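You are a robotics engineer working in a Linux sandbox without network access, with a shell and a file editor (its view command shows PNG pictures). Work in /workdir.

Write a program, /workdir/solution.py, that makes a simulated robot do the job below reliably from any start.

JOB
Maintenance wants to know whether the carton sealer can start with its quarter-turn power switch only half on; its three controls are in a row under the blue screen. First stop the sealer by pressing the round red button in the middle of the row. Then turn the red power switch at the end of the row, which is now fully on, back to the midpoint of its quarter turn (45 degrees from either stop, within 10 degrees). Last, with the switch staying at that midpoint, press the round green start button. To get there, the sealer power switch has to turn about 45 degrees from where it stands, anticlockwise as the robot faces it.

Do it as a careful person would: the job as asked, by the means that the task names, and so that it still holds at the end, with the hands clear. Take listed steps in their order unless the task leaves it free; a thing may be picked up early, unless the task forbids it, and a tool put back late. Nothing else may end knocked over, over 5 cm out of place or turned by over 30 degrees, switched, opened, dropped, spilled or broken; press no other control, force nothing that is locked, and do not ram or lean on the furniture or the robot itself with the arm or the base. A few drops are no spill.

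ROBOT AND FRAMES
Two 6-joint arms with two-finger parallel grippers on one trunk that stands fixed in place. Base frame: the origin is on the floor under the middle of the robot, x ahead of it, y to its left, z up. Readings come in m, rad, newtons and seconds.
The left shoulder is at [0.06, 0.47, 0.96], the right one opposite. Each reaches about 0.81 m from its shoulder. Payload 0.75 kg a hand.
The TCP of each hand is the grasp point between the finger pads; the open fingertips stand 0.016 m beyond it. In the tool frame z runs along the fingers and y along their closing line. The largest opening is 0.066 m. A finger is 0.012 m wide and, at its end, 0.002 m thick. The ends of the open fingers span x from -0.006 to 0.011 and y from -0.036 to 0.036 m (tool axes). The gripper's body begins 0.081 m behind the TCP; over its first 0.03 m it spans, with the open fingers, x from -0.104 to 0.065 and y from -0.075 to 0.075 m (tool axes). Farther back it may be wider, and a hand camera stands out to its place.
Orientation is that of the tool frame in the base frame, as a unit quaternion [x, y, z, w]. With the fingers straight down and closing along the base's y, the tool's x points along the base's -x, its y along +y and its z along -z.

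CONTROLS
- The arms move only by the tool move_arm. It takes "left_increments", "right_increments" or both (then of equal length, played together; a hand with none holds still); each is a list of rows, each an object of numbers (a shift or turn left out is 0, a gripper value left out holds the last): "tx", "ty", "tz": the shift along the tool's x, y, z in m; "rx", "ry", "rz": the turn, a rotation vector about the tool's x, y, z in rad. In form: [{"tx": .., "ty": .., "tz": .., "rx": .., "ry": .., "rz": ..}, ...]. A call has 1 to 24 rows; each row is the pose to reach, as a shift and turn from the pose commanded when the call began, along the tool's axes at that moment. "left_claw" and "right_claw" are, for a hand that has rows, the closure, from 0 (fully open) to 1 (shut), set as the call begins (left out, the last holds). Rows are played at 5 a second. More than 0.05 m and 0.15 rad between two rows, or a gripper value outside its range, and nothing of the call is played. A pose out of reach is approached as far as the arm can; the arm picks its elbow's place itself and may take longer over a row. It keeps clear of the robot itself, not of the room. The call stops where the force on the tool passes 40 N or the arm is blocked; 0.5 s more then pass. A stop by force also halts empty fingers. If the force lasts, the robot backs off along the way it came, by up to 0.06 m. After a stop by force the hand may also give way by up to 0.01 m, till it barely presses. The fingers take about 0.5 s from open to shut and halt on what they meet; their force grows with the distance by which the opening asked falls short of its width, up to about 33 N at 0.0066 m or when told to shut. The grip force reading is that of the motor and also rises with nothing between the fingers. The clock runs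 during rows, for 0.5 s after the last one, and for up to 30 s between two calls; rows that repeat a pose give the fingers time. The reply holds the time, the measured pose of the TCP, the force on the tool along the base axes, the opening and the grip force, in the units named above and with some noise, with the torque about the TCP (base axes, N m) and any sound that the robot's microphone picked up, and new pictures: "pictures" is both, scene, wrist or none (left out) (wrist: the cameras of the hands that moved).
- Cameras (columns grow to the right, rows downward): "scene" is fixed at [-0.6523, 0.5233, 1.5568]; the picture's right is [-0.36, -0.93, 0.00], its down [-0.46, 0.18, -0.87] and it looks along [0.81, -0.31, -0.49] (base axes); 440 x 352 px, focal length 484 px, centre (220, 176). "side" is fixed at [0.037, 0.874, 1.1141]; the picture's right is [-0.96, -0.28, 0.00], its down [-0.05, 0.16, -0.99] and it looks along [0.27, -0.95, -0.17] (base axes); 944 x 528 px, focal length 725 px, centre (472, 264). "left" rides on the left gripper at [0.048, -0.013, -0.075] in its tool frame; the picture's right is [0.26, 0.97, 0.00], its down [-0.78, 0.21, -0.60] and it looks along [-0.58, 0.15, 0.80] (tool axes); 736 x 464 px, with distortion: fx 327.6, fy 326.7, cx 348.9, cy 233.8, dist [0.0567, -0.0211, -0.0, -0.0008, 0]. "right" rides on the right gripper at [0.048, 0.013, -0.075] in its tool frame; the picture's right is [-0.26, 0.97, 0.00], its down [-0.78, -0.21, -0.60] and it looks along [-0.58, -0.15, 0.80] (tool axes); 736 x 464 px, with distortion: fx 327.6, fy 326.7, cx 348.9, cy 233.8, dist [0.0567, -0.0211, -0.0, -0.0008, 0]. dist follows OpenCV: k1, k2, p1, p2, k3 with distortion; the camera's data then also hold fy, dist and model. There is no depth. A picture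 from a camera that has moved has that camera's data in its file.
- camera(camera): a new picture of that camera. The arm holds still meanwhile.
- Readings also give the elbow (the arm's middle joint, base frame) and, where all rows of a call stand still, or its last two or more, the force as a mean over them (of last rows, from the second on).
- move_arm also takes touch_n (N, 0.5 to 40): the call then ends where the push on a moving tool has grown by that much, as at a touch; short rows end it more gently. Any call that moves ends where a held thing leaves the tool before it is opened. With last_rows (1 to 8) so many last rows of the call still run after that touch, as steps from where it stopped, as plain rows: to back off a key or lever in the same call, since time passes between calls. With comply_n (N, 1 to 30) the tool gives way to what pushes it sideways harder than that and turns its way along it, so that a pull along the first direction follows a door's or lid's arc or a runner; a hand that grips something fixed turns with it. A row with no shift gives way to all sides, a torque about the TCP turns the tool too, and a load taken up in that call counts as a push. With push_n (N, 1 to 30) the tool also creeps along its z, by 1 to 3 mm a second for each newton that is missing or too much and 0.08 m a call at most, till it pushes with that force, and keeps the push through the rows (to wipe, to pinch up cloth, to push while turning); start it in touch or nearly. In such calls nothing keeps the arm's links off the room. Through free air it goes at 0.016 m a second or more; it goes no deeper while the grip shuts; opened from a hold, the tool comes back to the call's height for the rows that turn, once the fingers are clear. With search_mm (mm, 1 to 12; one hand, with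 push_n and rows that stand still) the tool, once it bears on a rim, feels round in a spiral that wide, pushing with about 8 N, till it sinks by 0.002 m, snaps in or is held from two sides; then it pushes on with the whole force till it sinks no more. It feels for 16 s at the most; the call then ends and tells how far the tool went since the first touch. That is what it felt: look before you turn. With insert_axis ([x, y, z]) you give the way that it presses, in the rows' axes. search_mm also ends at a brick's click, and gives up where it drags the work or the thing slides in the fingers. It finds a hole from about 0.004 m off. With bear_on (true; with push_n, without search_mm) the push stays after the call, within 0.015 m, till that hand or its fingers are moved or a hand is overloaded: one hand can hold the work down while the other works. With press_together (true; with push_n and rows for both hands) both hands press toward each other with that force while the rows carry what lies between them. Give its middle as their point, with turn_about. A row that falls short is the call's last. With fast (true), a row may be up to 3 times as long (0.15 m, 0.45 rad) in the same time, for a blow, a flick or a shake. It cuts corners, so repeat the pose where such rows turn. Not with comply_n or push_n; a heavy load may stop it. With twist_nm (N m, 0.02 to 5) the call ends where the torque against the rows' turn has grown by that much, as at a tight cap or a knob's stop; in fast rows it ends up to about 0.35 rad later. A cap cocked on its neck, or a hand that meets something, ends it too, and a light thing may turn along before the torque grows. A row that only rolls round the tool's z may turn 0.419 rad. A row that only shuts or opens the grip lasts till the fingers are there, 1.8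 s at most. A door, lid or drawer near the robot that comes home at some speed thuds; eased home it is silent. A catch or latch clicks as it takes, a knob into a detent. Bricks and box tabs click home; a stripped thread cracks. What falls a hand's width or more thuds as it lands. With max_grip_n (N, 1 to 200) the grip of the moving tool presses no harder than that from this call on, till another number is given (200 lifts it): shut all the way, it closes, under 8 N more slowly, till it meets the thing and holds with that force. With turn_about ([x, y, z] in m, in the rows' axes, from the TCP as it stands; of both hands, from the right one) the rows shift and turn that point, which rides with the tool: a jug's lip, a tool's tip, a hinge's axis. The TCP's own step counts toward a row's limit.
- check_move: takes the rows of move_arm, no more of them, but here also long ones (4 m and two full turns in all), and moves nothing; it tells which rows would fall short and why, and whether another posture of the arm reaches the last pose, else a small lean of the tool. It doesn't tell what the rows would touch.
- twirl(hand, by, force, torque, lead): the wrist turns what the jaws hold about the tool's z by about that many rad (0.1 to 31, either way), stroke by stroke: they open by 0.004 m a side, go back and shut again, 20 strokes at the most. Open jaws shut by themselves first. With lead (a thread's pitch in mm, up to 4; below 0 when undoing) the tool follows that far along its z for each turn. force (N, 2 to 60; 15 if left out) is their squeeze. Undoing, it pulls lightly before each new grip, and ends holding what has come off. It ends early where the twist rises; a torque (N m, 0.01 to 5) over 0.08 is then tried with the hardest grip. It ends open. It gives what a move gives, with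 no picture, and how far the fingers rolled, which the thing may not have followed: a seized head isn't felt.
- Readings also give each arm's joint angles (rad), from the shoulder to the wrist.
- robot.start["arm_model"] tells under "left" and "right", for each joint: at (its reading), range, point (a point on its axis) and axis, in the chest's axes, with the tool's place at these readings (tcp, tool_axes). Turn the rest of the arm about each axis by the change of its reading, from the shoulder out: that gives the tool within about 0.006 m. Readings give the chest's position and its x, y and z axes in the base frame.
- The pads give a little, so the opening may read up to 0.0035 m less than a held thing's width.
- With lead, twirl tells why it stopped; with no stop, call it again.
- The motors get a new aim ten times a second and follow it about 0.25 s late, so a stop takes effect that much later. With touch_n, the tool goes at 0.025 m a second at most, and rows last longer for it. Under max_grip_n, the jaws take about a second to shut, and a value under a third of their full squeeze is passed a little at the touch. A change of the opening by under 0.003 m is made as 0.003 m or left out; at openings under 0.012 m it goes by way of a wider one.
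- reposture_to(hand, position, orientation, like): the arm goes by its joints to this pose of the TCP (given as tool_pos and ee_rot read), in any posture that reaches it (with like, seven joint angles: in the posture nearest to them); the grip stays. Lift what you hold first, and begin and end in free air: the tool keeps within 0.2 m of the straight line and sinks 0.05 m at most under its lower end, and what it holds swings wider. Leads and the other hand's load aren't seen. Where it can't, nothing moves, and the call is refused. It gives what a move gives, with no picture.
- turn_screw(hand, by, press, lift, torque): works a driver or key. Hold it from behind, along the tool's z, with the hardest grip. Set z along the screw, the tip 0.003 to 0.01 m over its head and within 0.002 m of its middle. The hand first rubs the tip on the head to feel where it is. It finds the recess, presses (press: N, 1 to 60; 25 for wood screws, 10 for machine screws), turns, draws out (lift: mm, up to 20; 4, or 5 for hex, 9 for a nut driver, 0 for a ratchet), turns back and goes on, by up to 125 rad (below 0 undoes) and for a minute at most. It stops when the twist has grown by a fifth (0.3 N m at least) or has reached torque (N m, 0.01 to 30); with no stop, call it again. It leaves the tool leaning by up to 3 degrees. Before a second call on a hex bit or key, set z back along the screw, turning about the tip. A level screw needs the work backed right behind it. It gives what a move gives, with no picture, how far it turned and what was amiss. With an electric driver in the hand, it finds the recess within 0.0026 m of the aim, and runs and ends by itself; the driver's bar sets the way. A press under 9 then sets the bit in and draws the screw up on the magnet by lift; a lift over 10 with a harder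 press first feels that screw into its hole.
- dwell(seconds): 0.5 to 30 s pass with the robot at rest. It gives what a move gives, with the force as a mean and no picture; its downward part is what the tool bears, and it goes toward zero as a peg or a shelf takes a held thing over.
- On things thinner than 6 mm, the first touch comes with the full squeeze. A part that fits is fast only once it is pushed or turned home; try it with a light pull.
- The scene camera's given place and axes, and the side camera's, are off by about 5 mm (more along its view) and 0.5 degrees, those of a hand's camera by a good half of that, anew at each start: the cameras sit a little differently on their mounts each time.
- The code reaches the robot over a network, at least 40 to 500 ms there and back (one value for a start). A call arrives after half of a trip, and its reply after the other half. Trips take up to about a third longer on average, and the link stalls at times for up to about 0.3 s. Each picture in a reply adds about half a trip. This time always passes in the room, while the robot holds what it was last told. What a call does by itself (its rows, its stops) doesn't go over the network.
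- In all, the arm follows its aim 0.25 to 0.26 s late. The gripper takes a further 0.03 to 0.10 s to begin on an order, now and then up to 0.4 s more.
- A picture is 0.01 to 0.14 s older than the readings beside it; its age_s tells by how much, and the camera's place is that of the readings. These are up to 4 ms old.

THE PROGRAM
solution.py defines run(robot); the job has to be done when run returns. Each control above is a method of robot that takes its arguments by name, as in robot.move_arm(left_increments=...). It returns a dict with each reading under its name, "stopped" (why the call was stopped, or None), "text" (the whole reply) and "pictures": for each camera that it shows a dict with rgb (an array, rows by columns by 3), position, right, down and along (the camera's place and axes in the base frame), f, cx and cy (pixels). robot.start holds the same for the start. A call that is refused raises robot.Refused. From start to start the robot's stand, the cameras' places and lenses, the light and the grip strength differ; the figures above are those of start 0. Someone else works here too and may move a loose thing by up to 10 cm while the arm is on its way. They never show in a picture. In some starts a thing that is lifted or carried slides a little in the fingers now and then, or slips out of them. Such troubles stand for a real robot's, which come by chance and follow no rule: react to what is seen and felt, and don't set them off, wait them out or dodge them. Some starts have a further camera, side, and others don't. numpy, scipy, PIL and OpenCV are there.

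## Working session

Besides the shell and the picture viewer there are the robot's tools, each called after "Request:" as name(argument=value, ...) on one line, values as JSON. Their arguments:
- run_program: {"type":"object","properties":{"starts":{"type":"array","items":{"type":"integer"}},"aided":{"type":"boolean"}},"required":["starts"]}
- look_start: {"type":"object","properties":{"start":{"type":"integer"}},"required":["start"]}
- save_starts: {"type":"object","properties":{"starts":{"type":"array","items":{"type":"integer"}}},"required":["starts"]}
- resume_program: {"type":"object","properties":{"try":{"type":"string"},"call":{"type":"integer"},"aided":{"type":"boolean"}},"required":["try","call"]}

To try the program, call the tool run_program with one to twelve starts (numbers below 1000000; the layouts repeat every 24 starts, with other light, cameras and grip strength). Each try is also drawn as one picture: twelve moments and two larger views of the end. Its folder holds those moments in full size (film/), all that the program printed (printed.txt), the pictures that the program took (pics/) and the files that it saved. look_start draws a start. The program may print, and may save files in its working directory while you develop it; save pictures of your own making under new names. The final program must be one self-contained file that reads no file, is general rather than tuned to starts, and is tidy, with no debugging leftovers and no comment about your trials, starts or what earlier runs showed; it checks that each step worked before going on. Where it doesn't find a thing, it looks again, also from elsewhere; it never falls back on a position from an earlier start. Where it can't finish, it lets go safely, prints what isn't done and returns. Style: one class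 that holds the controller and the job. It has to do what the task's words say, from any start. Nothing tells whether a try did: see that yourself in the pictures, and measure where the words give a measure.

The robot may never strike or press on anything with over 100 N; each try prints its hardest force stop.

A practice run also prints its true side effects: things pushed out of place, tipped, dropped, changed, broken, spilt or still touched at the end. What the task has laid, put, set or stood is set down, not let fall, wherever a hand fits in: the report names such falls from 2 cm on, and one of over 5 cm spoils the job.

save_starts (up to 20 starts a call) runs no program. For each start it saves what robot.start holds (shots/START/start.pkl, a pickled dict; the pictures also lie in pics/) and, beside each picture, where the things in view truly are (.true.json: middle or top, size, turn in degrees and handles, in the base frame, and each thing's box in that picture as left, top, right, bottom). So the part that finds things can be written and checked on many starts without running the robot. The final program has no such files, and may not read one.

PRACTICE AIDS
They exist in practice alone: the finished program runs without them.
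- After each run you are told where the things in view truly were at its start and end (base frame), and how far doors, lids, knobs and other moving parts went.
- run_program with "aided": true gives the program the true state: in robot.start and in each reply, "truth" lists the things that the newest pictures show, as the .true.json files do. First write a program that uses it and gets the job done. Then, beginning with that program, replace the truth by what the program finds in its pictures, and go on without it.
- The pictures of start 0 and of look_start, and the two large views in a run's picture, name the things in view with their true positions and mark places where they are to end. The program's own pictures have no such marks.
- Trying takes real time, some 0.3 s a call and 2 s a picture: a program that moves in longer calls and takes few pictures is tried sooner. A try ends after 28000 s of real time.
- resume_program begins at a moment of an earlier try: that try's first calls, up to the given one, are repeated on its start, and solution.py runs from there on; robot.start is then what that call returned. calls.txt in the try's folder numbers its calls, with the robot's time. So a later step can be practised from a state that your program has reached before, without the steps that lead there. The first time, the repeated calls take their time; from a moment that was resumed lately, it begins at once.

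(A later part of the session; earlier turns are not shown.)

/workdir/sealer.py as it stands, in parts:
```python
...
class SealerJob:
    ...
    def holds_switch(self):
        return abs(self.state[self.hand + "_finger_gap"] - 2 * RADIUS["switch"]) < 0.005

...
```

```bash
cd /workdir; cat > dbg_fault.py <<'E'


_find, COUNT = find_panel, [0]


def find_panel(*args):
    COUNT[0] += 1
    return None if COUNT[0] <= 8 else _find(*args)


class Faulty(Debug):
    turns = 0
    luck = np.random.default_rng(5)

    def look(self, at_pointer=False):
        if self.luck.random() < 0.08:
            print("   look DROPPED")
            return False
        return super().look(at_pointer)

    def turn_held_switch(self):
        goal = self.goal
        if self.holds_switch():
            self.turns += 1
            self.goal = goal + np.radians({1: -22, 2: 14}.get(self.turns, 0))
        super().turn_held_switch()
        self.goal = goal


def run(robot):
    import contextlib
    with open("log.txt", "w") as log, contextlib.redirect_stdout(log):
        job = Faulty(robot)
        job.luck = np.random.default_rng(int(robot.start["pictures"]["scene"]["rgb"].sum()))
        job.run()
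    print(open("log.txt").read().splitlines()[-1])
E
cat sealer.py dbg_tail.py dbg_fault.py > solution.py; python3 -c "import solution"
```

```text
(no output)
```

Request:
run_program(starts=[58,46,69,9])

```text
start 58: the program ran to its end; ended at 171 s after 155 calls; force stops 0; side effects: none; picture: runs/019_start58/film.png
truly, at the start (base frame, m): sealer stop button middle [0.309, 0.315, 0.885], slid to -0.0 (shut 0.0, open 0.004); sealer power switch middle [0.305, 0.208, 0.885], turned to 90.0 degrees (shut 0.0, open 90.0); sealer start button middle [0.309, 0.418, 0.885], slid to -0.0 (shut 0.0, open 0.004)
truly, at the end (base frame, m): sealer stop button middle [0.309, 0.315, 0.885], slid to -0.0 (shut 0.0, open 0.004); sealer power switch middle [0.305, 0.208, 0.885], turned to 32.5 degrees (shut 0.0, open 90.0); sealer start button middle [0.309, 0.418, 0.885], slid to -0.0 (shut 0.0, open 0.004)
truly, parts that move: sealer stop button slides from 0 (shut) to 4 (open) mm: -0 at the start, -0 to 4 on the way, -0 at the end; sealer power switch turns from 0 (shut) to 90 (open) degrees: 90 at the start, 31.4 to 90 on the way, 32.5 at the end; sealer start button slides from 0 (shut) to 4 (open) mm: -0 at the start, -0 to -0 on the way, -0 at the end
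Gave up: the left arm can't get into its posture. Not done: turn the power switch to its midpoint; press START; stand clear with the switch at its midpoint.

start 46: the program ran to its end; ended at 200 s after 171 calls; force stops 0; side effects: none; picture: runs/019_start46/film.png
truly, at the start (base frame, m): sealer stop button middle [0.409, 0.065, 0.885], slid to -0.0 (shut 0.0, open 0.004); sealer power switch middle [0.405, -0.042, 0.885], turned to 90.0 degrees (shut 0.0, open 90.0); sealer start button middle [0.409, 0.168, 0.885], slid to -0.0 (shut 0.0, open 0.004)
truly, at the end (base frame, m): sealer stop button middle [0.409, 0.065, 0.885], slid to -0.0 (shut 0.0, open 0.004); sealer power switch middle [0.405, -0.042, 0.885], turned to 46.3 degrees (shut 0.0, open 90.0); sealer start button middle [0.409, 0.168, 0.885], slid to -0.0 (shut 0.0, open 0.004)
truly, parts that move: sealer stop button slides from 0 (shut) to 4 (open) mm: -0 at the start, -0 to 4 on the way, -0 at the end; sealer power switch turns from 0 (shut) to 90 (open) degrees: 90 at the start, 31.1 to 90 on the way, 46.3 at the end; sealer start button slides from 0 (shut) to 4 (open) mm: -0 at the start, -0 to 4 on the way, -0 at the end
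Done: sealer stopped, power switch half on, START pressed.

start 69: the program ran to its end; ended at 200 s after 169 calls; force stops 0; side effects: none; picture: runs/019_start69/film.png
truly, at the start (base frame, m): sealer stop button middle [0.477, -0.031, 0.885], slid to -0.0 (shut 0.0, open 0.004); sealer power switch middle [0.398, -0.104, 0.885], turned to 90.0 degrees (shut 0.0, open 90.0); sealer start button middle [0.549, 0.041, 0.885], slid to -0.0 (shut 0.0, open 0.004)
truly, at the end (base frame, m): sealer stop button middle [0.477, -0.031, 0.885], slid to -0.0 (shut 0.0, open 0.004); sealer power switch middle [0.398, -0.104, 0.885], turned to 45.7 degrees (shut 0.0, open 90.0); sealer start button middle [0.549, 0.041, 0.885], slid to -0.0 (shut 0.0, open 0.004)
truly, parts that move: sealer stop button slides from 0 (shut) to 4 (open) mm: -0 at the start, -0 to 4 on the way, -0 at the end; sealer power switch turns from 0 (shut) to 90 (open) degrees: 90 at the start, 30.7 to 90 on the way, 45.7 at the end; sealer start button slides from 0 (shut) to 4 (open) mm: -0 at the start, -0 to 4 on the way, -0 at the end
Done: sealer stopped, power switch half on, START pressed.

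start 9: the program ran to its end; ended at 246 s after 183 calls; force stops 0; side effects: none; picture: runs/019_start9/film.png
truly, at the start (base frame, m): sealer stop button middle [0.359, 0.265, 0.885], slid to -0.0 (shut 0.0, open 0.004); sealer power switch middle [0.355, 0.158, 0.885], turned to 90.0 degrees (shut 0.0, open 90.0); sealer start button middle [0.359, 0.368, 0.885], slid to -0.0 (shut 0.0, open 0.004)
truly, at the end (base frame, m): sealer stop button middle [0.359, 0.265, 0.885], slid to -0.0 (shut 0.0, open 0.004); sealer power switch middle [0.355, 0.158, 0.885], turned to 45.7 degrees (shut 0.0, open 90.0); sealer start button middle [0.359, 0.368, 0.885], slid to -0.0 (shut 0.0, open 0.004)
truly, parts that move: sealer stop button slides from 0 (shut) to 4 (open) mm: -0 at the start, -0 to 4 on the way, -0 at the end; sealer power switch turns from 0 (shut) to 90 (open) degrees: 90 at the start, 31.4 to 90 on the way, 45.7 at the end; sealer start button slides from 0 (shut) to 4 (open) mm: -0 at the start, -0 to 4 on the way, -0 at the end
Done: sealer stopped, power switch half on, START pressed.
```

```bash
cd /workdir && wc -l sealer.py && cat sealer.py | sed -n 1,420p
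```

```text
943 sealer.py
"""Stop the carton sealer, set its power switch half on, and press START.

The fixed cameras find the control panel. From then on the working hand is steered by its own
camera, which fits a model of the panel to the coloured outlines that it sees.

Poses are 4 x 4 matrices. The panel's frame has its origin on the panel's face under the stop
button, x to the right as one faces it, y up and z out of the face. The switch's angle is that of
its white pointer, anticlockwise from x.
"""
import itertools

import cv2
import numpy as np
from numpy.linalg import inv, norm
from scipy.ndimage import binary_fill_holes, binary_opening
from scipy.optimize import least_squares
from scipy.spatial.transform import Rotation

X, Y, Z = np.eye(3)
HANDS = ("left", "right")
JOINTS = [0, 1, 3, 4, 5, 6]         # the readings' third joint is a fixed one

# The panel, in its own frame (m).
PLACE = {"start": -0.103, "stop": 0.0, "switch": 0.107}
RADIUS = {"start": 0.016, "stop": 0.0176, "switch": 0.0197}
COLOUR = {"start": "green", "stop": "red", "switch": "red", "screen": "blue"}
BUTTON_TOP, DISC_TOP, BAR_TOP, BAR_HALF_WIDTH = 0.016, 0.007, 0.028, 0.0052
BUTTON_SIDE = (0.002, 0.0123)       # between its bezel and its rounded top
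POINTER_FROM, POINTER_TO, POINTER_HALF_WIDTH = 0.004, 0.018, 0.0013
SCREEN = ((-0.1727, 0.129), (0.0976, 0.2662), (0.0091,))
HOUSING = ((-0.235, -0.06, -0.6), (0.18, 0.315, 0.012))
CONTROL_ROW = ((-0.125, -0.02, 0.0), (0.13, 0.02, BAR_TOP))

# The robot: boxes in the base frame, and balls (x, y, z, radius) in the tool frame.
REACH = 0.81
SELF_MARGIN = 0.028                 # that the robot keeps between a hand and its own arm
DECK = ((-0.23, -0.6, 0.78), (0.18, 0.6, 0.833))
MAST = ((-0.23, -0.04, 0.8), (-0.15, 0.04, 1.7))
FINGER_BALLS = [(0, 0, 0, 0.005)] + [(0.002, y, z, r) for y in (-0.036, 0.036)
                                     for z, r in ((0.008, 0.01), (-0.015, 0.018), (-0.045, 0.026))]
HAND_BALLS = np.array(
    FINGER_BALLS
    + [(0, y, -0.08, 0.026) for y in (-0.058, -0.03, 0, 0.03, 0.058)]
    + [(0.048, 0, -0.075, 0.025), (-0.09, 0, -0.115, 0.031), (-0.05, 0, -0.125, 0.024)]
    + [(0, 0, z, 0.034) for z in (-0.12, -0.16, -0.2)])
TIP_OUTLINE = np.array([(-0.0044, 0.033, 0), (-0.0017, 0.033, 0.016), (0.0087, 0.033, 0.016),
                        (0.0087, 0.0347, 0.016), (0.0124, 0.04, 0)])
TIP = np.array([0.003, 0, 0.016])   # middle of the shut fingers' end
PAD = np.array([0.003, 0, 0.007])   # the point between the pads that takes the switch

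COLOUR_DEPTHS = (1.0, 0.55)         # the usual one, then one for washed-out pictures
GRIP_HEIGHT = 0.019                 # of that point over the panel's face
STANDOFF = 0.055                    # back along the fingers, where work begins and ends
SPARE = 0.02                        # more than that, till the hand has seen the panel
HALF_TURN = np.radians(45)


class Failed(Exception):
    """A step could not be done."""


def unit(v):
    return v / norm(v, axis=-1, keepdims=True)


def turn(axis, angle):
    """Rotation matrix about an axis; a stack of them for an array of angles."""
    return Rotation.from_rotvec(np.multiply.outer(angle, axis)).as_matrix()


def pose(position=(0, 0, 0), axes=np.eye(3)):
    matrix = np.eye(4)
    matrix[:3, :3], matrix[:3, 3] = axes, position
    return matrix


def moved(frame, points):
    return points @ frame[:3, :3].T + frame[:3, 3]


def rotvec(axes):
    return Rotation.from_matrix(axes).as_rotvec()


def as_rows(steps):
    return [dict(zip(("tx", "ty", "tz", "rx", "ry", "rz"), np.r_[step[:3, 3], rotvec(step[:3, :3])].tolist()))
            for step in steps]


def about_switch(angle):
    """The motion, in the panel's frame, of a thing that turns with the switch."""
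    return pose(X * PLACE["switch"], turn(Z, angle)) @ pose(-X * PLACE["switch"])


def box_distance(points, box):
    low, high = np.array(box)
    outside = np.maximum(low - points, points - high)
    return norm(np.maximum(outside, 0), axis=-1) + np.minimum(outside.max(-1), 0)


def corners(spans):
    return np.array(list(itertools.product(*spans)))


def panel_parts(angle):
    """The coloured parts of the panel, each a list of convex solids given by their corners."""
    def cylinder(name, low, high):
        around = np.linspace(0, 2 * np.pi, 24, endpoint=False)
        ring = RADIUS[name] * np.c_[np.cos(around), np.sin(around), 0 * around] + X * PLACE[name]
        return np.vstack([ring + Z * low, ring + Z * high])

    knob = pose(X * PLACE["switch"], turn(Z, angle))
    bar = ((-RADIUS["switch"], RADIUS["switch"]), (-BAR_HALF_WIDTH, BAR_HALF_WIDTH), (DISC_TOP, BAR_TOP))
    return {"start": [cylinder("start", *BUTTON_SIDE)],
            "stop": [cylinder("stop", *BUTTON_SIDE)],
            "switch": [cylinder("switch", 0, DISC_TOP), moved(knob, corners(bar))],
            "screen": [corners(SCREEN)]}


def camera_pose(picture):
    axes = np.stack([picture["right"], picture["down"], picture["along"]], 1)
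    return pose(picture["position"], Rotation.from_matrix(axes).as_matrix())


def lens(picture):
    f = picture["f"]
    matrix = np.array([[f, 0, picture["cx"]], [0, picture.get("fy", f), picture["cy"]], [0, 0, 1]])
    return matrix, np.asarray(picture.get("dist", np.zeros(5)), float)


def to_pixels(picture, points):
    """Where points given in the camera's frame show in the picture."""
    return cv2.projectPoints(points, np.zeros(3), np.zeros(3), *lens(picture))[0][:, 0]


def to_flat(picture, pixels):
    """Pixels as an ideal lens would have them, counted from the picture's centre."""
    if not len(pixels):
        return np.zeros((0, 2))
    pixels = np.asarray(pixels, float).reshape(-1, 1, 2)
    return cv2.undistortPoints(pixels, *lens(picture))[:, 0] * picture["f"]


def colour_masks(picture, depth):
    """The red, green and screen-blue areas of a picture, with its colour cast taken out.

    `depth` is how deep the green and the blue have to be; glare makes them pale.
    """
    image = cv2.GaussianBlur(picture["rgb"].astype(np.float32), (0, 0), 0.6)
    sample = image[::4, ::4].reshape(-1, 3)
    pale = sample[(sample.min(1) > 0.7 * sample.max(1)) & (sample.max(1) < 250)]
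    if len(pale) > 100:
        white = np.median(pale[pale.min(1) >= np.percentile(pale.min(1), 88)], axis=0)
        image *= np.clip(white.mean() / white, (0.96, 0.93, 0.85), (1.18, 1.07, 1.05))
    r, g, b = image.transpose(2, 0, 1)
    blue = (b - r > 0.07 * depth * (b + r)) & (b > g + 10 * depth) & (b > 110)
    if blue.any():
        blue &= b > 0.72 * np.percentile(b[blue], 70)
    masks = {"red": (r - g > 0.17 * (r + g)) & (r > 55) & (b > g - 0.1 * r),
             "green": (g - r > 0.055 * depth * (r + g) + np.maximum(90 - g, 0) / 4) & (g > 0.97 * b),
             "blue": blue}
    speck = np.ones((3, 3), bool)
    return {name: binary_fill_holes(binary_opening(mask, speck)).astype(np.uint8) for name, mask in masks.items()}


def blobs(mask, largest):
    """Centres and radii (px) of a mask's biggest blobs; those that meet at a neck are parted."""
    found = []
    for trim in (0, 2, 4):
        core = cv2.erode(mask, np.ones((3, 3), np.uint8), iterations=trim)
        _, _, stats, centres = cv2.connectedComponentsWithStats(core)
        for centre, area in zip(centres[1:], stats[1:, cv2.CC_STAT_AREA]):
            radius = np.sqrt(area / np.pi) + trim
            if radius < largest and all(norm(centre - other[:2]) > 0.5 * other[2] for other in found):
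                found.append(np.r_[centre, radius])
    found = np.reshape(sorted(found, key=lambda blob: -blob[2])[:25], (-1, 3))
    return found[:, :2], found[:, 2]


def mask_edges(picture, masks):
    """For each colour, the points on the rim of its areas, about two to three pixels apart."""
    edges = {}
    for name, mask in masks.items():
        rows, columns = np.nonzero(mask[:, 1:] != mask[:, :-1])
        across = np.c_[columns + 0.5, rows]
        rows, columns = np.nonzero(mask[1:] != mask[:-1])
        edges[name] = to_flat(picture, np.vstack([across, np.c_[columns, rows + 0.5]])[::2])
    return edges


def outline(view, solid):
    """The rays from the camera to the corners of a convex solid's outline, in order."""
    rays = unit(moved(view, solid))
    flat = rays[:, :2] / (rays @ rays.mean(0))[:, None]
    return rays[cv2.convexHull(flat.astype(np.float32), returnPoints=False)[:, 0]]


def outline_gaps(edges, f, view, angle):
    """For each part, how far (px) the edge points of its colour lie outside its outline.

    `view` is the panel's pose in the camera's frame.
    """
    def gap(points, solid):
        rays = outline(view, solid)
        normals = np.cross(rays, np.roll(rays, -1, 0))
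        normals *= (-np.sign(normals @ rays.mean(0)) / norm(normals[:, :2], axis=1))[:, None]
        return (points @ normals[:, :2].T + f * normals[:, 2]).max(1)

    return {name: np.min([gap(edges[COLOUR[name]], solid) for solid in solids], axis=0)
            for name, solids in panel_parts(angle).items()}


def fit_panel(edges, f, view, angle, spread, gates):
    """Refine the panel's pose in the camera's frame on the edge points.

    `spread` tells how far its place and axes may be off; `gates` are the shrinking distances (px)
    within which a point is taken to belong to an outline.
    """
    def shifted(x):
        return view @ pose(x[:3], Rotation.from_rotvec(x[3:]).as_matrix())

    x, prior = np.zeros(6), np.diag(np.asarray(spread, float) ** -2)
    for gate in gates:
        here, *nearby = (outline_gaps(edges, f, shifted(x + step), angle) for step in 1e-5 * np.eye(7, 6, -1))
        hessian, slope = prior.copy(), prior @ x
        for name, gap in here.items():
            if name == "screen" and gate > 20:
                continue
            weight = (np.clip(1 - (gap / gate) ** 2, 0, 1) / gate) ** 2
            jacobian = np.stack([(other[name] - gap) / 1e-5 for other in nearby], 1)
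            hessian += jacobian.T @ (jacobian * weight[:, None])
            slope += jacobian.T @ (weight * gap)
        x -= np.linalg.solve(hessian, slope)
    return shifted(x)


def support(edges, f, view, angle):
    """For each part, roughly the share of its outline that edge points lie on."""
    shares = {}
    solids = panel_parts(angle)
    for name, gap in outline_gaps(edges, f, view, angle).items():
        rays = outline(view, np.vstack(solids[name]))
        length = f * norm(rays - np.roll(rays, 1, 0), axis=1).sum()
        tolerance = max(1.5, 0.0012 * f / norm(moved(view, solids[name][0]).mean(0)))
        shares[name] = min(1.0, np.sum(abs(gap) < tolerance) / (0.63 * length))
    return shares


def pointer_angle(picture, view):
    """The direction of the white pointer on the switch's bar, or None where it doesn't show."""
    step, play = 0.00025, 0.003
    along, across = np.meshgrid(np.arange(0.001, POINTER_TO, step), np.arange(-0.0035, 0.0036, step))
    template = np.float32((along > POINTER_FROM) & (abs(across) < POINTER_HALF_WIDTH))
    template = cv2.GaussianBlur(template, (0, 0), 1.2)
    window = corners([(0.001 - play, POINTER_TO + play), (-0.0035 - play, 0.0035 + play), (BAR_TOP,)])
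    grid = np.float32((window - window[0])[:, :2] / step)
    r, g = cv2.GaussianBlur(picture["rgb"].astype(np.float32), (0, 0), 0.6).transpose(2, 0, 1)[:2]
    paleness = g / (r + g + 10)

    def match(angle):
        points = moved(view @ pose(X * PLACE["switch"], turn(Z, angle)), window)
        if points[:, 2].min() < 0.03:
            return 0
        warp = cv2.getPerspectiveTransform(np.float32(to_pixels(picture, points)), grid)
        top = cv2.warpPerspective(paleness, warp, np.round(grid[-1]).astype(int).tolist(), borderValue=0.5)
        return cv2.matchTemplate(top, template, cv2.TM_CCOEFF_NORMED).max() if top.std() > 0.02 else 0

    rough = max(np.radians(np.arange(-20, 111, 4)), key=match)
    nearby = np.radians(np.arange(-5, 6))
    scores = [match(rough + change) for change in nearby]
    curve = np.polyfit(nearby, scores, 2)
    if max(scores) < 0.7 or curve[0] >= 0:
        return None
    return rough + np.clip(-curve[1] / (2 * curve[0]), nearby[0], nearby[-1])


def upright(position, out):
    """A panel's pose with the face upright and looking as nearly as may be along `out`."""
    out = unit(out * [1, 1, 0])
    return pose(position, np.stack([np.cross(Z, out), Z, out], 1))


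def find_panel(picture, depth, shoulders):
    """The panel in a fixed camera's picture as (merit, pose in the base frame), or None.

    Any two blobs, taken for two controls of a level row, give a pose. Those within reach that put
    the screen on blue are fitted, and the one with most of its outlines seen is kept.
    """
    masks, camera, f = colour_masks(picture, depth), camera_pose(picture), picture["f"]
    rays = {}
    for colour in ("red", "green"):
        centres, sizes = blobs(masks[colour], 0.08 * f)
        flat = to_flat(picture, centres)
        directions = unit(np.c_[flat / f, np.ones(len(flat))]) @ camera[:3, :3].T
        rays[colour] = list(zip(directions, sizes / f))

    on_screen = corners([np.linspace(*span, 9)[1:-1] for span in SCREEN[:2]] + [SCREEN[2]])
    guesses = []
    for first, second in itertools.combinations(PLACE, 2):
        for (a, size_a), (b, size_b) in itertools.product(rays[COLOUR[first]], rays[COLOUR[second]]):
            if a is b or a[2] * b[2] <= 0:
                continue
            along = b * a[2] / b[2] - a
            distance = (PLACE[second] - PLACE[first]) / norm(along)
            if not all(0.007 < size * distance < 0.03 for size in (size_a, size_b)):
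                continue
            panel = upright(camera[:3, 3] + a * distance, np.cross(along, Z))
            panel = panel @ pose((-PLACE[first], 0, -0.012))
            points = moved(inv(camera) @ panel, on_screen)
            facing = points[:, 2].min() > 0.05 and moved(inv(panel), camera[:3, 3])[2] > 0
            if not facing or norm(shoulders - panel[:3, 3], axis=1).min() > REACH:
                continue
            pixels = np.round(to_pixels(picture, points)).astype(int)
            pixels = pixels[np.all((pixels >= 0) & (pixels < masks["blue"].shape[::-1]), axis=1)]
            guesses.append((np.count_nonzero(masks["blue"][pixels[:, 1], pixels[:, 0]]), panel))

    edges, found = mask_edges(picture, masks), []
    for blue, panel in sorted(guesses, key=lambda guess: -guess[0])[:6]:
        if blue < 3:
            break
        view = fit_panel(edges, f, inv(camera) @ panel, 0, (0.05,) * 3 + (0.01, 0.2, 0.01),
                         (12, 12, 8, 8, 5, 5, 3, 3, 2))
        seen = support(edges, f, view, 0)
        controls = sorted(seen[name] for name in PLACE)
        if controls[1] > 0.4 and seen["screen"] > (0.05 if controls[0] > 0.4 else 0.2):
            panel = camera @ view
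            found.append((sum(controls) + 3 * seen["screen"], upright(panel[:3, 3], panel[:3, 2])))
    return max(found, key=lambda entry: entry[0], default=None)


def recentred(picture, masks, view):
    """Guesses at the panel's pose: `view` slid along the face till a control lies on a blob near it."""
    f, out, shifts = picture["f"], view[:3, 2], []
    for name, place in PLACE.items():
        middle = moved(view, np.array([place, 0, 0.01]))
        centres, sizes = blobs(masks[COLOUR[name]], 0.5 * f)
        for flat, size in zip(to_flat(picture, centres), sizes):
            ray = np.r_[flat / f, 1]
            shift = ray * (out @ middle) / (out @ ray) - middle
            if 0.004 < norm(shift) < 0.06 and size * middle[2] > 0.4 * RADIUS[name] * f:
                shifts.append(shift)
    return [pose(shift) @ view for shift in sorted(shifts, key=norm)]


def track_panel(picture, depth, expected, angle, spread):
    """Fit the panel to a hand camera's picture, from the poses expected of it in that camera's frame.

    Gives its pose there, the pointer's angle (None if it doesn't show) and each part's support.
    """
    masks, f = colour_masks(picture, depth), picture["f"]
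    edges = mask_edges(picture, masks)
    views = [fit_panel(edges, f, guess, angle, spread, (30, 30, 20, 20, 10, 10, 5, 3))
             for view in expected for guess in [view] + recentred(picture, masks, view)]
    view = max(views, key=lambda view: sum(support(edges, f, view, angle).values()))
    pointer = pointer_angle(picture, view)
    angle = angle if pointer is None else pointer
    view = fit_panel(edges, f, view, angle, spread, (5, 3, 3, 2, 2))
    return view, pointer, support(edges, f, view, angle)


def find_fingertips(picture, mount):
    """Correct the hand camera's pose in the tool frame by where it sees the open fingertips."""
    brightness = np.log(cv2.GaussianBlur(picture["rgb"].max(2).astype(np.float32), (0, 0), 0.8) + 10)
    reach, tips, seen = 35, [], []
    window = (2 * reach + 1,) * 2
    for side in (-1, 1):
        outline = TIP_OUTLINE * [1, side, 1]
        pixels = to_pixels(picture, moved(inv(mount), outline))
        contrast = []
        for a, b, count in zip(pixels, pixels[1:], (12, 14, 3, 16)):
            outward = 1.2 * side * unit(np.array([b[1] - a[1], a[0] - b[0]]))
            for point in np.linspace(a, b, count, endpoint=False):
                outer, inner = (cv2.getRectSubPix(brightness, window, tuple(point + way * outward))
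                                for way in (1, -1))
                contrast.append(np.tanh((outer - inner) / 0.5))
        score = np.mean(contrast, axis=0)
        if score.max() < 0.3:
            return None
        row, column = np.unravel_index(score.argmax(), score.shape)
        tips.append(outline[2])
        seen.append(pixels[2] + (column - reach, row - reach))

    def misfit(shift):
        return (to_pixels(picture, moved(inv(pose(shift) @ mount), np.array(tips))) - seen).ravel()

    best = least_squares(lambda shift: np.r_[misfit(shift), shift / 0.004], np.zeros(3), x_scale=0.01).x
    return pose(best) @ mount if abs(misfit(best)).max() < 3 and norm(best) < 0.014 else None


class SealerJob:
    """The controller of both arms, and the job."""

    def __init__(self, robot):
        self.robot = robot
        self.state = robot.start
        self.arms = {hand: self.read_arm(hand) for hand in HANDS}
        self.random = np.random.default_rng(0)
        self.panel = None               # its pose in the base frame
        self.hand = None                # the working hand
        self.work = {}                  # for each control, the tool's pose on it in the panel's frame
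        self.wrist = None               # the sign of the wrist's bend in those poses
        self.given_mount = None         # the hand camera in the tool frame, as told
        self.mount = None               # and as checked on the fingertips
        self.sighted = False            # that camera has made the panel out
        self.offset = np.zeros(3)       # from the tool's place as read to its true place
        self.skew = np.eye(3)           # likewise for its axes
        self.angle = 0.0                # of the switch, as last seen
        self.goal = None                # the switch's angle at the midpoint
        self.aim = None                 # the working arm's joint angles as commanded
        self.lead = None                # how far ahead of a joint they are as it turns down, and up
        self.fell_short = False         # the last move did not get to its end
        self.near_panel = False
        self.clicks = 0                 # heard so far

    # Arm model

    def read_arm(self, hand):
        model = self.robot.start["arm_model"][hand]
        points = np.array(model["point"])
        sense = np.ones(6)
```

```bash
cd /workdir && cat sealer.py | sed -n 420,1000p
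```

```text
        sense = np.ones(6)
        sense[[0, 3, 5]] = np.sign(model["axis"][0][2])
        q = np.array(model["at"])[JOINTS] * sense
        return {"shoulder": points[1] + self.robot.start["chest position"], "sense": sense,
                "upper": (turn(Z, q[0]) @ turn(Y, q[1])).T @ (points[3] - points[1]),
                "fore": norm(points[5] - points[3]), "hand": norm(model["tcp"] - points[5]),
                "range": np.array(model["range"])[JOINTS]}

    def joints(self, hand):
        return np.array(self.state[hand + "_joint angles"])[JOINTS]

    def forward(self, hand, q):
        """TCP, tool axes, wrist and elbow for rows of joint angles."""
        arm = self.arms[hand]
        q = np.atleast_2d(q) * arm["sense"]
        upper = turn(Z, q[:, 0]) @ turn(Y, q[:, 1])
        fore = upper @ turn(Y, q[:, 2])
        axes = fore @ turn(Z, q[:, 3]) @ turn(Y, q[:, 4]) @ turn(Z, q[:, 5])
        elbow = arm["shoulder"] + upper @ arm["upper"]
        wrist = elbow + fore[:, :, 2] * arm["fore"]
        return wrist + axes[:, :, 2] * arm["hand"], axes, wrist, elbow

    def inverse(self, hand, poses, bend):
        """Joint angles, elbow up and the wrist bent to this side, for a stack of poses, or None."""
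        arm = self.arms[hand]
        wrist = poses[:, :3, 3] - poses[:, :3, 2] * arm["hand"] - arm["shoulder"]
        span, upper, fore = norm(wrist, axis=1), norm(arm["upper"]), arm["fore"]
        if span.max() >= upper + fore or span.min() <= abs(upper - fore):
            return None
        crook = np.arctan2(arm["upper"][0], arm["upper"][2])
        waist = np.arctan2(wrist[:, 1], wrist[:, 0])
        shoulder = (np.arccos(wrist[:, 2] / span) - crook
                    - np.arccos((upper ** 2 + span ** 2 - fore ** 2) / (2 * upper * span)))
        elbow = np.pi + crook - np.arccos((upper ** 2 + fore ** 2 - span ** 2) / (2 * upper * fore))
        rest = (turn(Z, waist) @ turn(Y, shoulder + elbow)).transpose(0, 2, 1) @ poses[:, :3, :3]
        return arm["sense"] * np.c_[waist, shoulder, elbow,
                                    np.arctan2(bend * rest[:, 1, 2], bend * rest[:, 0, 2]),
                                    bend * np.arccos(np.clip(rest[:, 2, 2], -1, 1)),
                                    np.arctan2(bend * rest[:, 2, 1], -bend * rest[:, 2, 0])]

    def balls(self, hand, q):
        """Centres and radii of balls that cover the hand, the forearm and the upper arm."""
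        tcp, axes, wrist, elbow = self.forward(hand, q)
        shoulder = self.arms[hand]["shoulder"]
        links = [wrist + share * (elbow - wrist) for share in (0.2, 0.4, 0.6, 0.8)]
        links += [elbow] + [elbow + share * (shoulder - elbow) for share in (0.35, 0.65)]
        on_hand = tcp[:, None] + np.einsum("nij,kj->nki", axes, HAND_BALLS[:, :3])
        radii = np.r_[HAND_BALLS[:, 3], [0.034] * 4, 0.07, 0.045, 0.035]
        return np.concatenate([on_hand, np.stack(links, 1)], 1), radii

    def joint_room(self, hand, q):
        limits = self.arms[hand]["range"]
        return np.minimum(q - limits[:, 0], limits[:, 1] - q).min(-1)

    def outreach(self, hand, q):
        """How far the wrist lies ahead of the waist's axis. The robot won't take it over that axis."""
        arm = self.arms[hand]
        heading = turn(Z, q[:, 0] * arm["sense"][0]) @ X
        return np.sum((self.forward(hand, q)[2] - arm["shoulder"]) * heading, axis=1)

    def clearance(self, hand, q, touching=False):
        """For rows of joint angles, the room left to the panel and the stand, and that to the arm itself.

        With `touching`, the fingers are meant to be on a control and don't count.
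        """
        centres, radii = self.balls(hand, q)
        count, shoulder = len(HAND_BALLS), self.arms[hand]["shoulder"]
        true, tcp = centres.copy(), centres[:, :1]
        if hand == self.hand:
            true[:, :count] = tcp + self.offset + (centres[:, :count] - tcp) @ self.skew.T
        local = moved(inv(self.panel), true)
        to_panel = np.minimum(box_distance(local, HOUSING), box_distance(local, CONTROL_ROW)) - radii
        to_stand = np.minimum(box_distance(centres, DECK), box_distance(centres, MAST)) - radii
        own = [(shoulder, 0.045), (shoulder - 0.085 * Z, 0.068),
               (centres[:, -2:-1], radii[-2]), (centres[:, -1:], radii[-1])]
        to_self = [norm(centres[:, :count] - centre, axis=2) - radii[:count] - size for centre, size in own]
        first = len(FINGER_BALLS) if touching else 0
        return np.array([np.minimum(to_panel[:, first:].min(1), to_stand.min(1)),
                         np.min(to_self, axis=(0, 2)) - SELF_MARGIN])

    def distance_to(self, hand, q, other, other_q):
        """For rows of joint angles, the room left to the other arm in any of its postures."""
        centres, radii = self.balls(hand, q)
        theirs, sizes = self.balls(other, other_q)
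        theirs, sizes = theirs.reshape(-1, 3), np.tile(sizes, len(theirs))
        nearest = np.full(len(centres), np.inf)
        for centre, size in zip(theirs, sizes):
            nearest = np.minimum(nearest, (norm(centres - centre, axis=2) - radii - size).min(1))
        return nearest

    def depth_behind(self, hand, q):
        """How far the arm reaches behind the plane of the panel's face, where the machine is."""
        centres, radii = self.balls(hand, q)
        return np.maximum(radii - moved(inv(self.panel), centres)[:, :, 2], 0).max(1)

    # Planning

    @staticmethod
    def other(hand):
        return HANDS[1 - HANDS.index(hand)]

    @staticmethod
    def tool_on(control, pitch, yaw):
        """The tool on a control, in the panel's frame, with level jaws and its camera below."""
        axes = turn(Y, yaw) @ turn(X, -pitch) @ np.stack([-Y, -X, -Z], 1)
        point, height = (PAD, GRIP_HEIGHT) if control == "switch" else (TIP, BUTTON_TOP)
        return pose(np.array([PLACE[control], 0, height]) - axes @ point, axes)

    @staticmethod
    def stroke(control, tool):
        """The poses that the tool goes through at a control, in the panel's frame."""
        back = pose(-Z * STANDOFF)
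        if control != "switch":
            return np.array([tool @ back, tool, pose(-0.005 * Z) @ tool])
        turned = [about_switch(share * HALF_TURN) @ tool for share in (0, 0.5, 1.1)]
        return np.array([tool @ back, *turned, turned[-1] @ back])

    def tilts(self, hand, bend, control):
        """The ways to hold the tool at a control as (merit, pose), the roomiest and squarest first."""
        options = []
        yaws = (0,) if control == "switch" else range(-35, 36, 5)
        for pitch, yaw in itertools.product(range(10, 36, 5), yaws):
            tool = self.tool_on(control, np.radians(pitch), np.radians(yaw))
            q = self.inverse(hand, self.as_read(self.stroke(control, tool)), bend)
            if q is None or abs(np.diff(q, axis=0)).max() > 1.5:
                continue
            around, to_self = self.clearance(hand, q, touching=True).min(1)
            play = min(self.joint_room(hand, q).min(), abs(q[:, 4]).min() - 0.15)
            if around > 0.005 and to_self > -0.02 and play > 0.08:
                tilt = 0.03 * abs(pitch - 20) + 0.015 * abs(yaw)
                options.append((60 * min(around, to_self, 0.025) + 6 * min(play, 0.25) - tilt, tool))
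        return sorted(options, key=lambda option: -option[0])

    def plan_work(self):
        """Choose the hand, its wrist's side and its tilt at each control."""
        plans = []
        for hand, bend in itertools.product(HANDS, (-1, 1)):
            tilts = {control: self.tilts(hand, bend, control) for control in PLACE}
            if all(tilts.values()):
                tilts = {control: options[0] for control, options in tilts.items()}
                reach = norm(self.panel[:3, 3] - self.arms[hand]["shoulder"])
                merit = sum(tilt[0] for tilt in tilts.values()) - 10 * reach - 0.2 * bend
                plans.append((merit, hand, bend, {control: tilt[1] for control, tilt in tilts.items()}))
        if not plans:
            raise Failed("neither hand reaches all three controls")
        _, self.hand, self.wrist, self.work = max(plans, key=lambda plan: plan[0])

    def choose_tilt(self, control, failures):
        """Take the best tilt at a control that the robot's own check allows; after failures, a later one."""
        for _, tool in self.tilts(self.hand, self.wrist, control)[failures:20]:
            step = inv(self.tool_read(self.hand)) @ self.as_read(tool @ pose(-Z * (STANDOFF + SPARE)))
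            verdict = self.robot.check_move(**{self.hand + "_increments": as_rows([step])})["text"]
            if "every row is in reach" in verdict or "another posture" in verdict:
                self.work[control] = tool
                return

    def route(self, hand, goal):
        """Joint angles from the present posture to `goal`, by two waypoints that keep the arm clear."""
        start, other = self.joints(hand), self.other(hand)
        shares = (np.arange(10)[:, None] + 1) / 10

        def sample(waypoints):
            ends = np.concatenate([np.broadcast_to(start, (len(waypoints), 1, 6)), waypoints,
                                   np.broadcast_to(goal, (len(waypoints), 1, 6))], 1)
            legs = np.diff(ends, axis=1)
            q = (ends[:, :-1, None] + shares * legs[:, :, None]).reshape(-1, 6)
            return q, np.repeat(norm(legs * (1.5, 1.5, 1.2, 0.6, 0.8, 0.5), axis=2), len(shares), axis=1)

        def room(q):
            return np.vstack([self.clearance(hand, q), self.distance_to(hand, q, other, self.joints(other))])

        least = np.minimum(room(np.array([start, goal])).min(1, keepdims=True), 0.02) - 0.003

        def cost(waypoints):
            q, lengths = sample(waypoints)
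            spare = room(q)
            tight = 8 * np.sum(np.maximum(1 - spare / 0.06, 0) ** 2, axis=0) + 30 * self.depth_behind(hand, q)
            barred = (2000 * np.maximum(least - spare, 0).sum(0)
                      + 200 * np.maximum(0.03 - self.joint_room(hand, q), 0)
                      + 200 * np.maximum(0.08 - self.outreach(hand, q), 0))
            return (lengths * (1 + tight.reshape(lengths.shape)) + barred.reshape(lengths.shape)).mean(1)

        straight = start + np.array([[1 / 3], [2 / 3]]) * (goal - start)
        for boldness in (0.25, 0.5, 0.8):
            best, spread = straight, np.full((2, 6), boldness * min(1, abs(goal - start).max()))
            centre = best
            for _ in range(14):
                tries = np.concatenate([[best], centre + spread * self.random.normal(size=(70, 2, 6))])
                elite = tries[np.argsort(cost(tries))[:10]]
                best, centre, spread = elite[0], elite.mean(0), 0.5 * spread + 0.5 * elite.std(0)
            direct = cost(straight[None])[0] < 1.1 * cost(best[None])[0]
            q = sample((straight if direct else best)[None])[0]
            if np.all(room(q) >= least - 0.002) and self.joint_room(hand, q).min() > 0:
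                return np.array([start, goal] if direct else [start, *best, goal])
        raise Failed(f"no clear way for the {hand} arm")

    # Moving

    def tool_read(self, hand):
        return pose(self.state[hand + "_tool_pos"], Rotation.from_quat(self.state[hand + "_ee_rot"]).as_matrix())

    def tool_now(self):
        """The working tool's true pose in the panel's frame."""
        read = self.tool_read(self.hand)
        return inv(self.panel) @ pose(read[:3, 3] + self.offset, self.skew @ read[:3, :3])

    def as_read(self, tool):
        """What the readings will be with the working tool truly at this pose in the panel's frame."""
        read = self.panel @ tool
        read[..., :3, 3] -= self.offset
        read[..., :3, :3] = self.skew.T @ read[..., :3, :3]
        return read

    def swing(self, hand, goal):
        """Go by the joints to a posture, in short legs along a clear route."""
        for _ in range(5):
            waypoints = self.route(hand, goal)
            try:
                for a, b in zip(waypoints, waypoints[1:]):
                    for q in np.linspace(a, b, int(abs(b - a).max() / 0.6) + 2)[1:]:
                        tcp, axes, _, _ = self.forward(hand, q)
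                        self.state = self.robot.reposture_to(
                            hand=hand, position=tcp[0].tolist(), like=np.insert(q, 2, 0).tolist(),
                            orientation=Rotation.from_matrix(axes[0]).as_quat().tolist())
                        if self.state["stopped"]:
                            raise Failed(self.state["stopped"])
            except (Failed, self.robot.Refused) as reason:
                print(f"The {hand} arm takes another way: {reason}")
                continue
            if abs(self.joints(hand) - goal).max() < 0.2:
                return
        raise Failed(f"the {hand} arm can't get into its posture")

    def play(self, hand, steps, **options):
        """Move a hand through poses given in the frame of its commanded pose."""
        self.state = self.robot.move_arm(**{hand + "_increments": as_rows(steps)}, **options)
        self.clicks += "click" in self.state["text"]
        self.fell_short = bool(self.state["stopped"]) or "out of reach" in self.state["text"]

    def drive(self, aims):
        """Command the working arm through rows of joint angles."""
        limits = self.arms[self.hand]["range"]
        aims = np.clip(np.vstack([aims, aims[-1]]), limits[:, 0] + 0.02, limits[:, 1] - 0.02)
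        tcp, axes, _, _ = self.forward(self.hand, np.vstack([self.aim, aims]))
        poses = np.array([pose(*entry) for entry in zip(tcp, axes)])
        self.play(self.hand, inv(poses[0]) @ poses[1:])
        self.aim = self.posture() + self.lead.mean(0) if self.fell_short else aims[-1]

    def posture(self, poses=None):
        """The working arm's joint angles for a stack of poses as read, or for its present pose."""
        if poses is None:
            return self.posture(self.tool_read(self.hand)[None])[0]
        q = self.inverse(self.hand, poses, self.wrist)
        if q is None:
            raise Failed("the hand would be out of its reach")
        return q

    def note_lead(self, way):
        """Note how far the command is ahead of the joints that have just turned one `way` or the other."""
        lead = np.clip(self.aim - self.posture(), -0.07, 0.07)
        down, up = (lead, lead) if self.lead is None else self.lead
        self.lead = np.array([np.where(way < 0, lead, np.minimum(down, lead)),
                              np.where(way > 0, lead, np.maximum(up, lead))])

    def move_to(self, tool, speed=0.015, in_free_air=True):
        """Move the working tool in a line to a pose in the panel's frame, at `speed` m a row.

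        Friction holds each joint until its command is some way ahead. That slack is taken up
        first, or the hand would leave the line whenever a joint has to turn back.
        """
        start = self.tool_read(self.hand)
        step = inv(start) @ self.as_read(tool)
        shift, rotation = step[:3, 3], rotvec(step[:3, :3])
        count = min(21, int(max(norm(shift) / speed, norm(rotation) / 0.07)) + 1)
        q = self.posture(np.array([start @ pose(share * shift, turn(rotation, share))
                                   for share in np.linspace(0, 1, count + 1)]))
        way = np.sign(q[-1] - q[0]) * (abs(q[-1] - q[0]) > 0.002)
        aims = q + np.select([way < 0, way > 0], list(self.lead), np.clip(self.aim - q[0], *self.lead))
        self.drive(np.vstack([(self.aim + aims[0]) / 2, aims]))
        if in_free_air and not self.fell_short:
            self.note_lead(way)

    def set_jaws(self, closure):
        self.play(self.hand, [pose()] * 3, **{self.hand + "_claw": closure})

    def tilt_from(self, tool):
        return norm(rotvec(self.tool_now()[:3, :3].T @ tool[:3, :3]))

    def eased(self, tool):
        """The pose with the tool's axes as they are, if those will do: the wrist has some play."""
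        return tool if self.tilt_from(tool) > np.radians(3) else pose(tool[:3, 3], self.tool_now()[:3, :3])

    def steer_to(self, tool, tolerance, speed=0.015):
        """Move, look and correct till the tool is truly at a pose; tell whether it got there."""
        for attempt in range(7):
            self.move_to(self.eased(tool), speed)
            if self.fell_short or not self.look():
                return False
            miss = norm(self.tool_now()[:3, 3] - tool[:3, 3])
            if miss < tolerance + 0.0003 * attempt and self.tilt_from(tool) < np.radians(4):
                return True
        return False

    def draw_back(self):
        """Take the fingers back along themselves to the standoff, at first in short steps."""
        if self.near_panel:
            tool = self.tool_now()
            for back in (0.005, 0.012, 0.02):
                self.move_to(tool @ pose(-back * Z), speed=0.005, in_free_air=back > 0.005)
            over_control = np.clip(moved(tool, TIP)[2] - BUTTON_TOP, 0, 0.03)
            self.move_to(tool @ pose(-Z * (STANDOFF - over_control)))
            self.near_panel = False

    # Seeing

    def picture(self, camera):
        return self.robot.camera(camera=camera)["pictures"][camera]

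    def locate_panel(self):
        """Find the panel with the fixed cameras; lift the hands out of their view if need be."""
        pictures = {name: picture for name, picture in self.robot.start["pictures"].items() if name not in HANDS}
        shoulders = np.array([arm["shoulder"] for arm in self.arms.values()])
        for attempt in range(4):
            for depth in COLOUR_DEPTHS:
                found = {name: entry for name, picture in pictures.items()
                         if (entry := find_panel(picture, depth, shoulders))}
                if found:
                    best = max(found.values(), key=lambda entry: entry[0])[1]
                    weights = [(merit * pictures[name]["f"]) ** 2 * (norm((panel - best)[:3, 3]) < 0.04)
                               for name, (merit, panel) in found.items()]
                    mean = np.average([panel for _, panel in found.values()], axis=0, weights=weights)
                    self.panel = upright(mean[:3, 3], mean[:3, 2])
                    return
            if attempt:
                for hand in HANDS:
                    upward = self.tool_read(hand)[:3, :3].T @ Z
                    self.play(hand, [pose(height * upward) for height in (0.02, 0.04, 0.06)], touch_n=15)
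            pictures = {name: self.picture(name) for name in pictures}
        raise Failed("the control panel was not found")

    def look(self, at_pointer=False):
        """Learn from the hand camera where the tool truly is and how the switch stands.

        Near the panel the fingers hide much of it; there one control will do, and the tool's axes
        are kept much as they were found farther out. Tells whether the panel was made out, and
        with `at_pointer` the switch's pointer too.
        """
        picture = self.picture(self.hand)
        camera = camera_pose(picture)
        if self.given_mount is None:
            self.given_mount = inv(self.tool_read(self.hand)) @ camera
        if self.mount is None and self.state[self.hand + "_finger_gap"] > 0.064:
            self.mount = find_fingertips(picture, self.given_mount)
        mount = self.given_mount if self.mount is None else self.mount
        read = camera @ inv(self.given_mount)
        likely = inv(pose(read[:3, 3] + self.offset, self.skew @ read[:3, :3]) @ mount) @ self.panel
        expected = [likely] if self.sighted else [likely @ pose(out * Z) for out in (0, -0.025, 0.025)]

        spread = (0.015,) * 3 + (0.004 if self.near_panel else 0.05,) * 3
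        for depth in COLOUR_DEPTHS:
            view, pointer, seen = track_panel(picture, depth, expected, self.angle, spread)
            _, second, best = sorted(seen[name] for name in PLACE)
            if best > 0.55 and (second > 0.35 or self.near_panel or (self.sighted and seen["screen"] > 0.15)):
                self.sighted = True
                true = self.panel @ inv(mount @ view)
                self.offset, self.skew = true[:3, 3] - read[:3, 3], true[:3, :3] @ read[:3, :3].T
                self.angle = self.angle if pointer is None else pointer
                return pointer is not None or not at_pointer
        return False

    # The job

    def park_idle_arm(self):
        """Take the other arm the shortest way out of the working arm's room."""
        idle = self.other(self.hand)
        strokes = [self.inverse(self.hand, self.panel @ self.stroke(control, tool), self.wrist)
                   for control, tool in self.work.items()]
        busy = np.vstack([stroke[[0, -1]] for stroke in strokes] + [self.joints(self.hand)])
        now = self.joints(idle)
        if self.distance_to(idle, now, self.hand, busy)[0] > 0.15 and self.clearance(idle, now).min() > 0.03:
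            return
        q = now + self.random.normal(size=(3000, 6)) * (0.6, 0.6, 0.6, 0, 0.4, 0.6)
        q = q[(self.joint_room(idle, q) > 0.15) & (self.outreach(idle, q) > 0.1)
              & (self.clearance(idle, q).min(0) > 0.07)
              & (self.forward(idle, q)[0][:, 2] > self.panel[2, 3] + 0.1)]
        if not len(q):
            raise Failed(f"no place for the {idle} arm")
        crowding = np.maximum(0.2 - self.distance_to(idle, q, self.hand, busy), 0)
        self.swing(idle, q[np.argmin(norm(q - now, axis=1) + 20 * crowding + 10 * self.depth_behind(idle, q))])

    def face(self, control, change=pose(), failures=0):
        """Bring the open hand to its standoff before a control, with the panel in view.

        `change` moves that pose in the panel's frame.
        """
        for attempt, aside in enumerate(((0, 0, 0), (0, 0.02, 0.01), (0.025, 0.02, 0.01), (-0.025, 0.02, 0.01))):
            self.choose_tilt(control, failures + attempt)
            standoff = change @ self.work[control] @ pose(-Z * STANDOFF)
            wary = standoff if self.sighted else standoff @ pose(-Z * SPARE)
            self.aim = self.posture(self.as_read(pose(aside) @ wary)[None])[0]
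            self.swing(self.hand, self.aim)
            self.note_lead(np.zeros(6))
            if self.look() and self.steer_to(standoff, 0.006):
                return
        raise Failed(f"the hand can't be brought before the {control} control by sight")

    def push_button(self, tool):
        """Push in short steps till the button clicks and bottoms; tell whether it clicked."""
        force, before = self.hand + "_contact_force", self.clicks
        self.move_to(self.eased(pose(0.004 * Z) @ tool), speed=0.005, in_free_air=False)
        free, read = self.panel[:3, 2] @ self.state[force], self.tool_read(self.hand)
        here, deeper = self.posture(np.array([read, pose(-0.0015 * self.panel[:3, 2]) @ read]))
        for _ in range(14):
            clicked = self.clicks > before
            self.drive([self.aim + deeper - here])
            push = self.panel[:3, 2] @ self.state[force] - free
            depth = BUTTON_TOP - moved(self.tool_now(), TIP)[2]
            if self.state["stopped"] or push > (10 if clicked else 22) or depth > 0.01:
                break
        return self.clicks > before

    def press(self, button):
        for failures in range(4):
            self.face(button, failures=failures)
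            self.near_panel = True
            tool, clicked = self.work[button], False
            if self.steer_to(pose(0.016 * Z) @ tool, 0.004):
                self.set_jaws(1.0)
                clicked = self.push_button(tool)
            self.draw_back()
            self.set_jaws(0.0)
            if clicked:
                print(f"The {button} button clicked.")
                return
        raise Failed(f"the {button} button did not click")

    def holds_switch(self):
        return abs(self.state[self.hand + "_finger_gap"] - 2 * RADIUS["switch"]) < 0.005

    def grip_switch(self):
        """Close in on the switch and take its bar by the two ends, if the hand gets there."""
        tool = about_switch(self.angle) @ self.work["switch"]
        self.near_panel = True
        stages = ((0.03, 0.004), (0.013, 0.004), (0, 0.003))
        if all(self.steer_to(tool @ pose(-back * Z), tolerance, speed=0.007) for back, tolerance in stages):
            self.set_jaws(1.0)

    def turn_held_switch(self):
        """Roll the hand about the switch's axis, in steps checked on the pointer."""
        for _ in range(7):
            if not self.holds_switch() or self.state["stopped"] or not self.look(at_pointer=True):
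                return
            step = np.clip(self.goal - self.angle, -np.radians(16), np.radians(16))
            if abs(step) < np.radians(1.5):
                return
            self.move_to(about_switch(step) @ self.tool_now(), speed=0.005, in_free_air=False)
            self.angle += step

    def read_switch(self):
        """The switch's angle, seen with the fingers off it; from other places too if need be."""
        for aside in (None, (0, 0, 0), (0, -0.015, 0.01), (0.02, 0.015, 0.01)):
            if aside:
                self.face("switch", pose(aside))
            if self.look(at_pointer=True):
                return self.angle
        raise Failed("the switch's pointer can't be seen")

    def switch_is_half_on(self, tolerance):
        miss = self.read_switch() - self.goal
        print(f"The switch stands {np.degrees(HALF_TURN + miss):.1f} degrees back from fully on.")
        return abs(miss) < np.radians(tolerance)

    def set_switch_half_on(self):
        self.face("switch")
        self.goal = np.clip(self.read_switch(), -0.05, 0.05) + HALF_TURN
        for attempt in range(5):
            self.grip_switch()
            self.turn_held_switch()
            self.set_jaws(0.0)
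            self.draw_back()
            if self.switch_is_half_on(tolerance=4.5):
                return
            self.face("switch", about_switch(self.angle), failures=attempt)
        raise Failed("the switch does not stay at its midpoint")

    def get_ready(self):
        self.locate_panel()
        self.plan_work()
        self.park_idle_arm()

    def stand_clear(self):
        """End with the hand well off the panel, where it has the switch in view."""
        self.face("switch")
        self.move_to(self.work["switch"] @ pose(-Z * (STANDOFF + 0.04)))
        if not self.switch_is_half_on(tolerance=9):
            raise Failed("the switch has left its midpoint")

    def let_go(self):
        if self.near_panel:
            if self.state[self.hand + "_finger_gap"] > 0.01:
                self.set_jaws(0.0)
            self.draw_back()

    def run(self):
        steps = [("find the panel and make room", self.get_ready),
                 ("press STOP", lambda: self.press("stop")),
                 ("turn the power switch to its midpoint", self.set_switch_half_on),
                 ("press START", lambda: self.press("start")),
                 ("stand clear with the switch at its midpoint", self.stand_clear)]
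        for index, (_, step) in enumerate(steps):
            try:
                step()
            except (Failed, self.robot.Refused) as reason:
                try:
                    self.let_go()
                except (Failed, self.robot.Refused) as hindrance:
                    print(f"The hand could not draw back: {hindrance}")
                print(f"Gave up: {reason}. Not done: " + "; ".join(name for name, _ in steps[index:]) + ".")
                return
        print("Done: sealer stopped, power switch half on, START pressed.")


def run(robot):
    SealerJob(robot).run()
```

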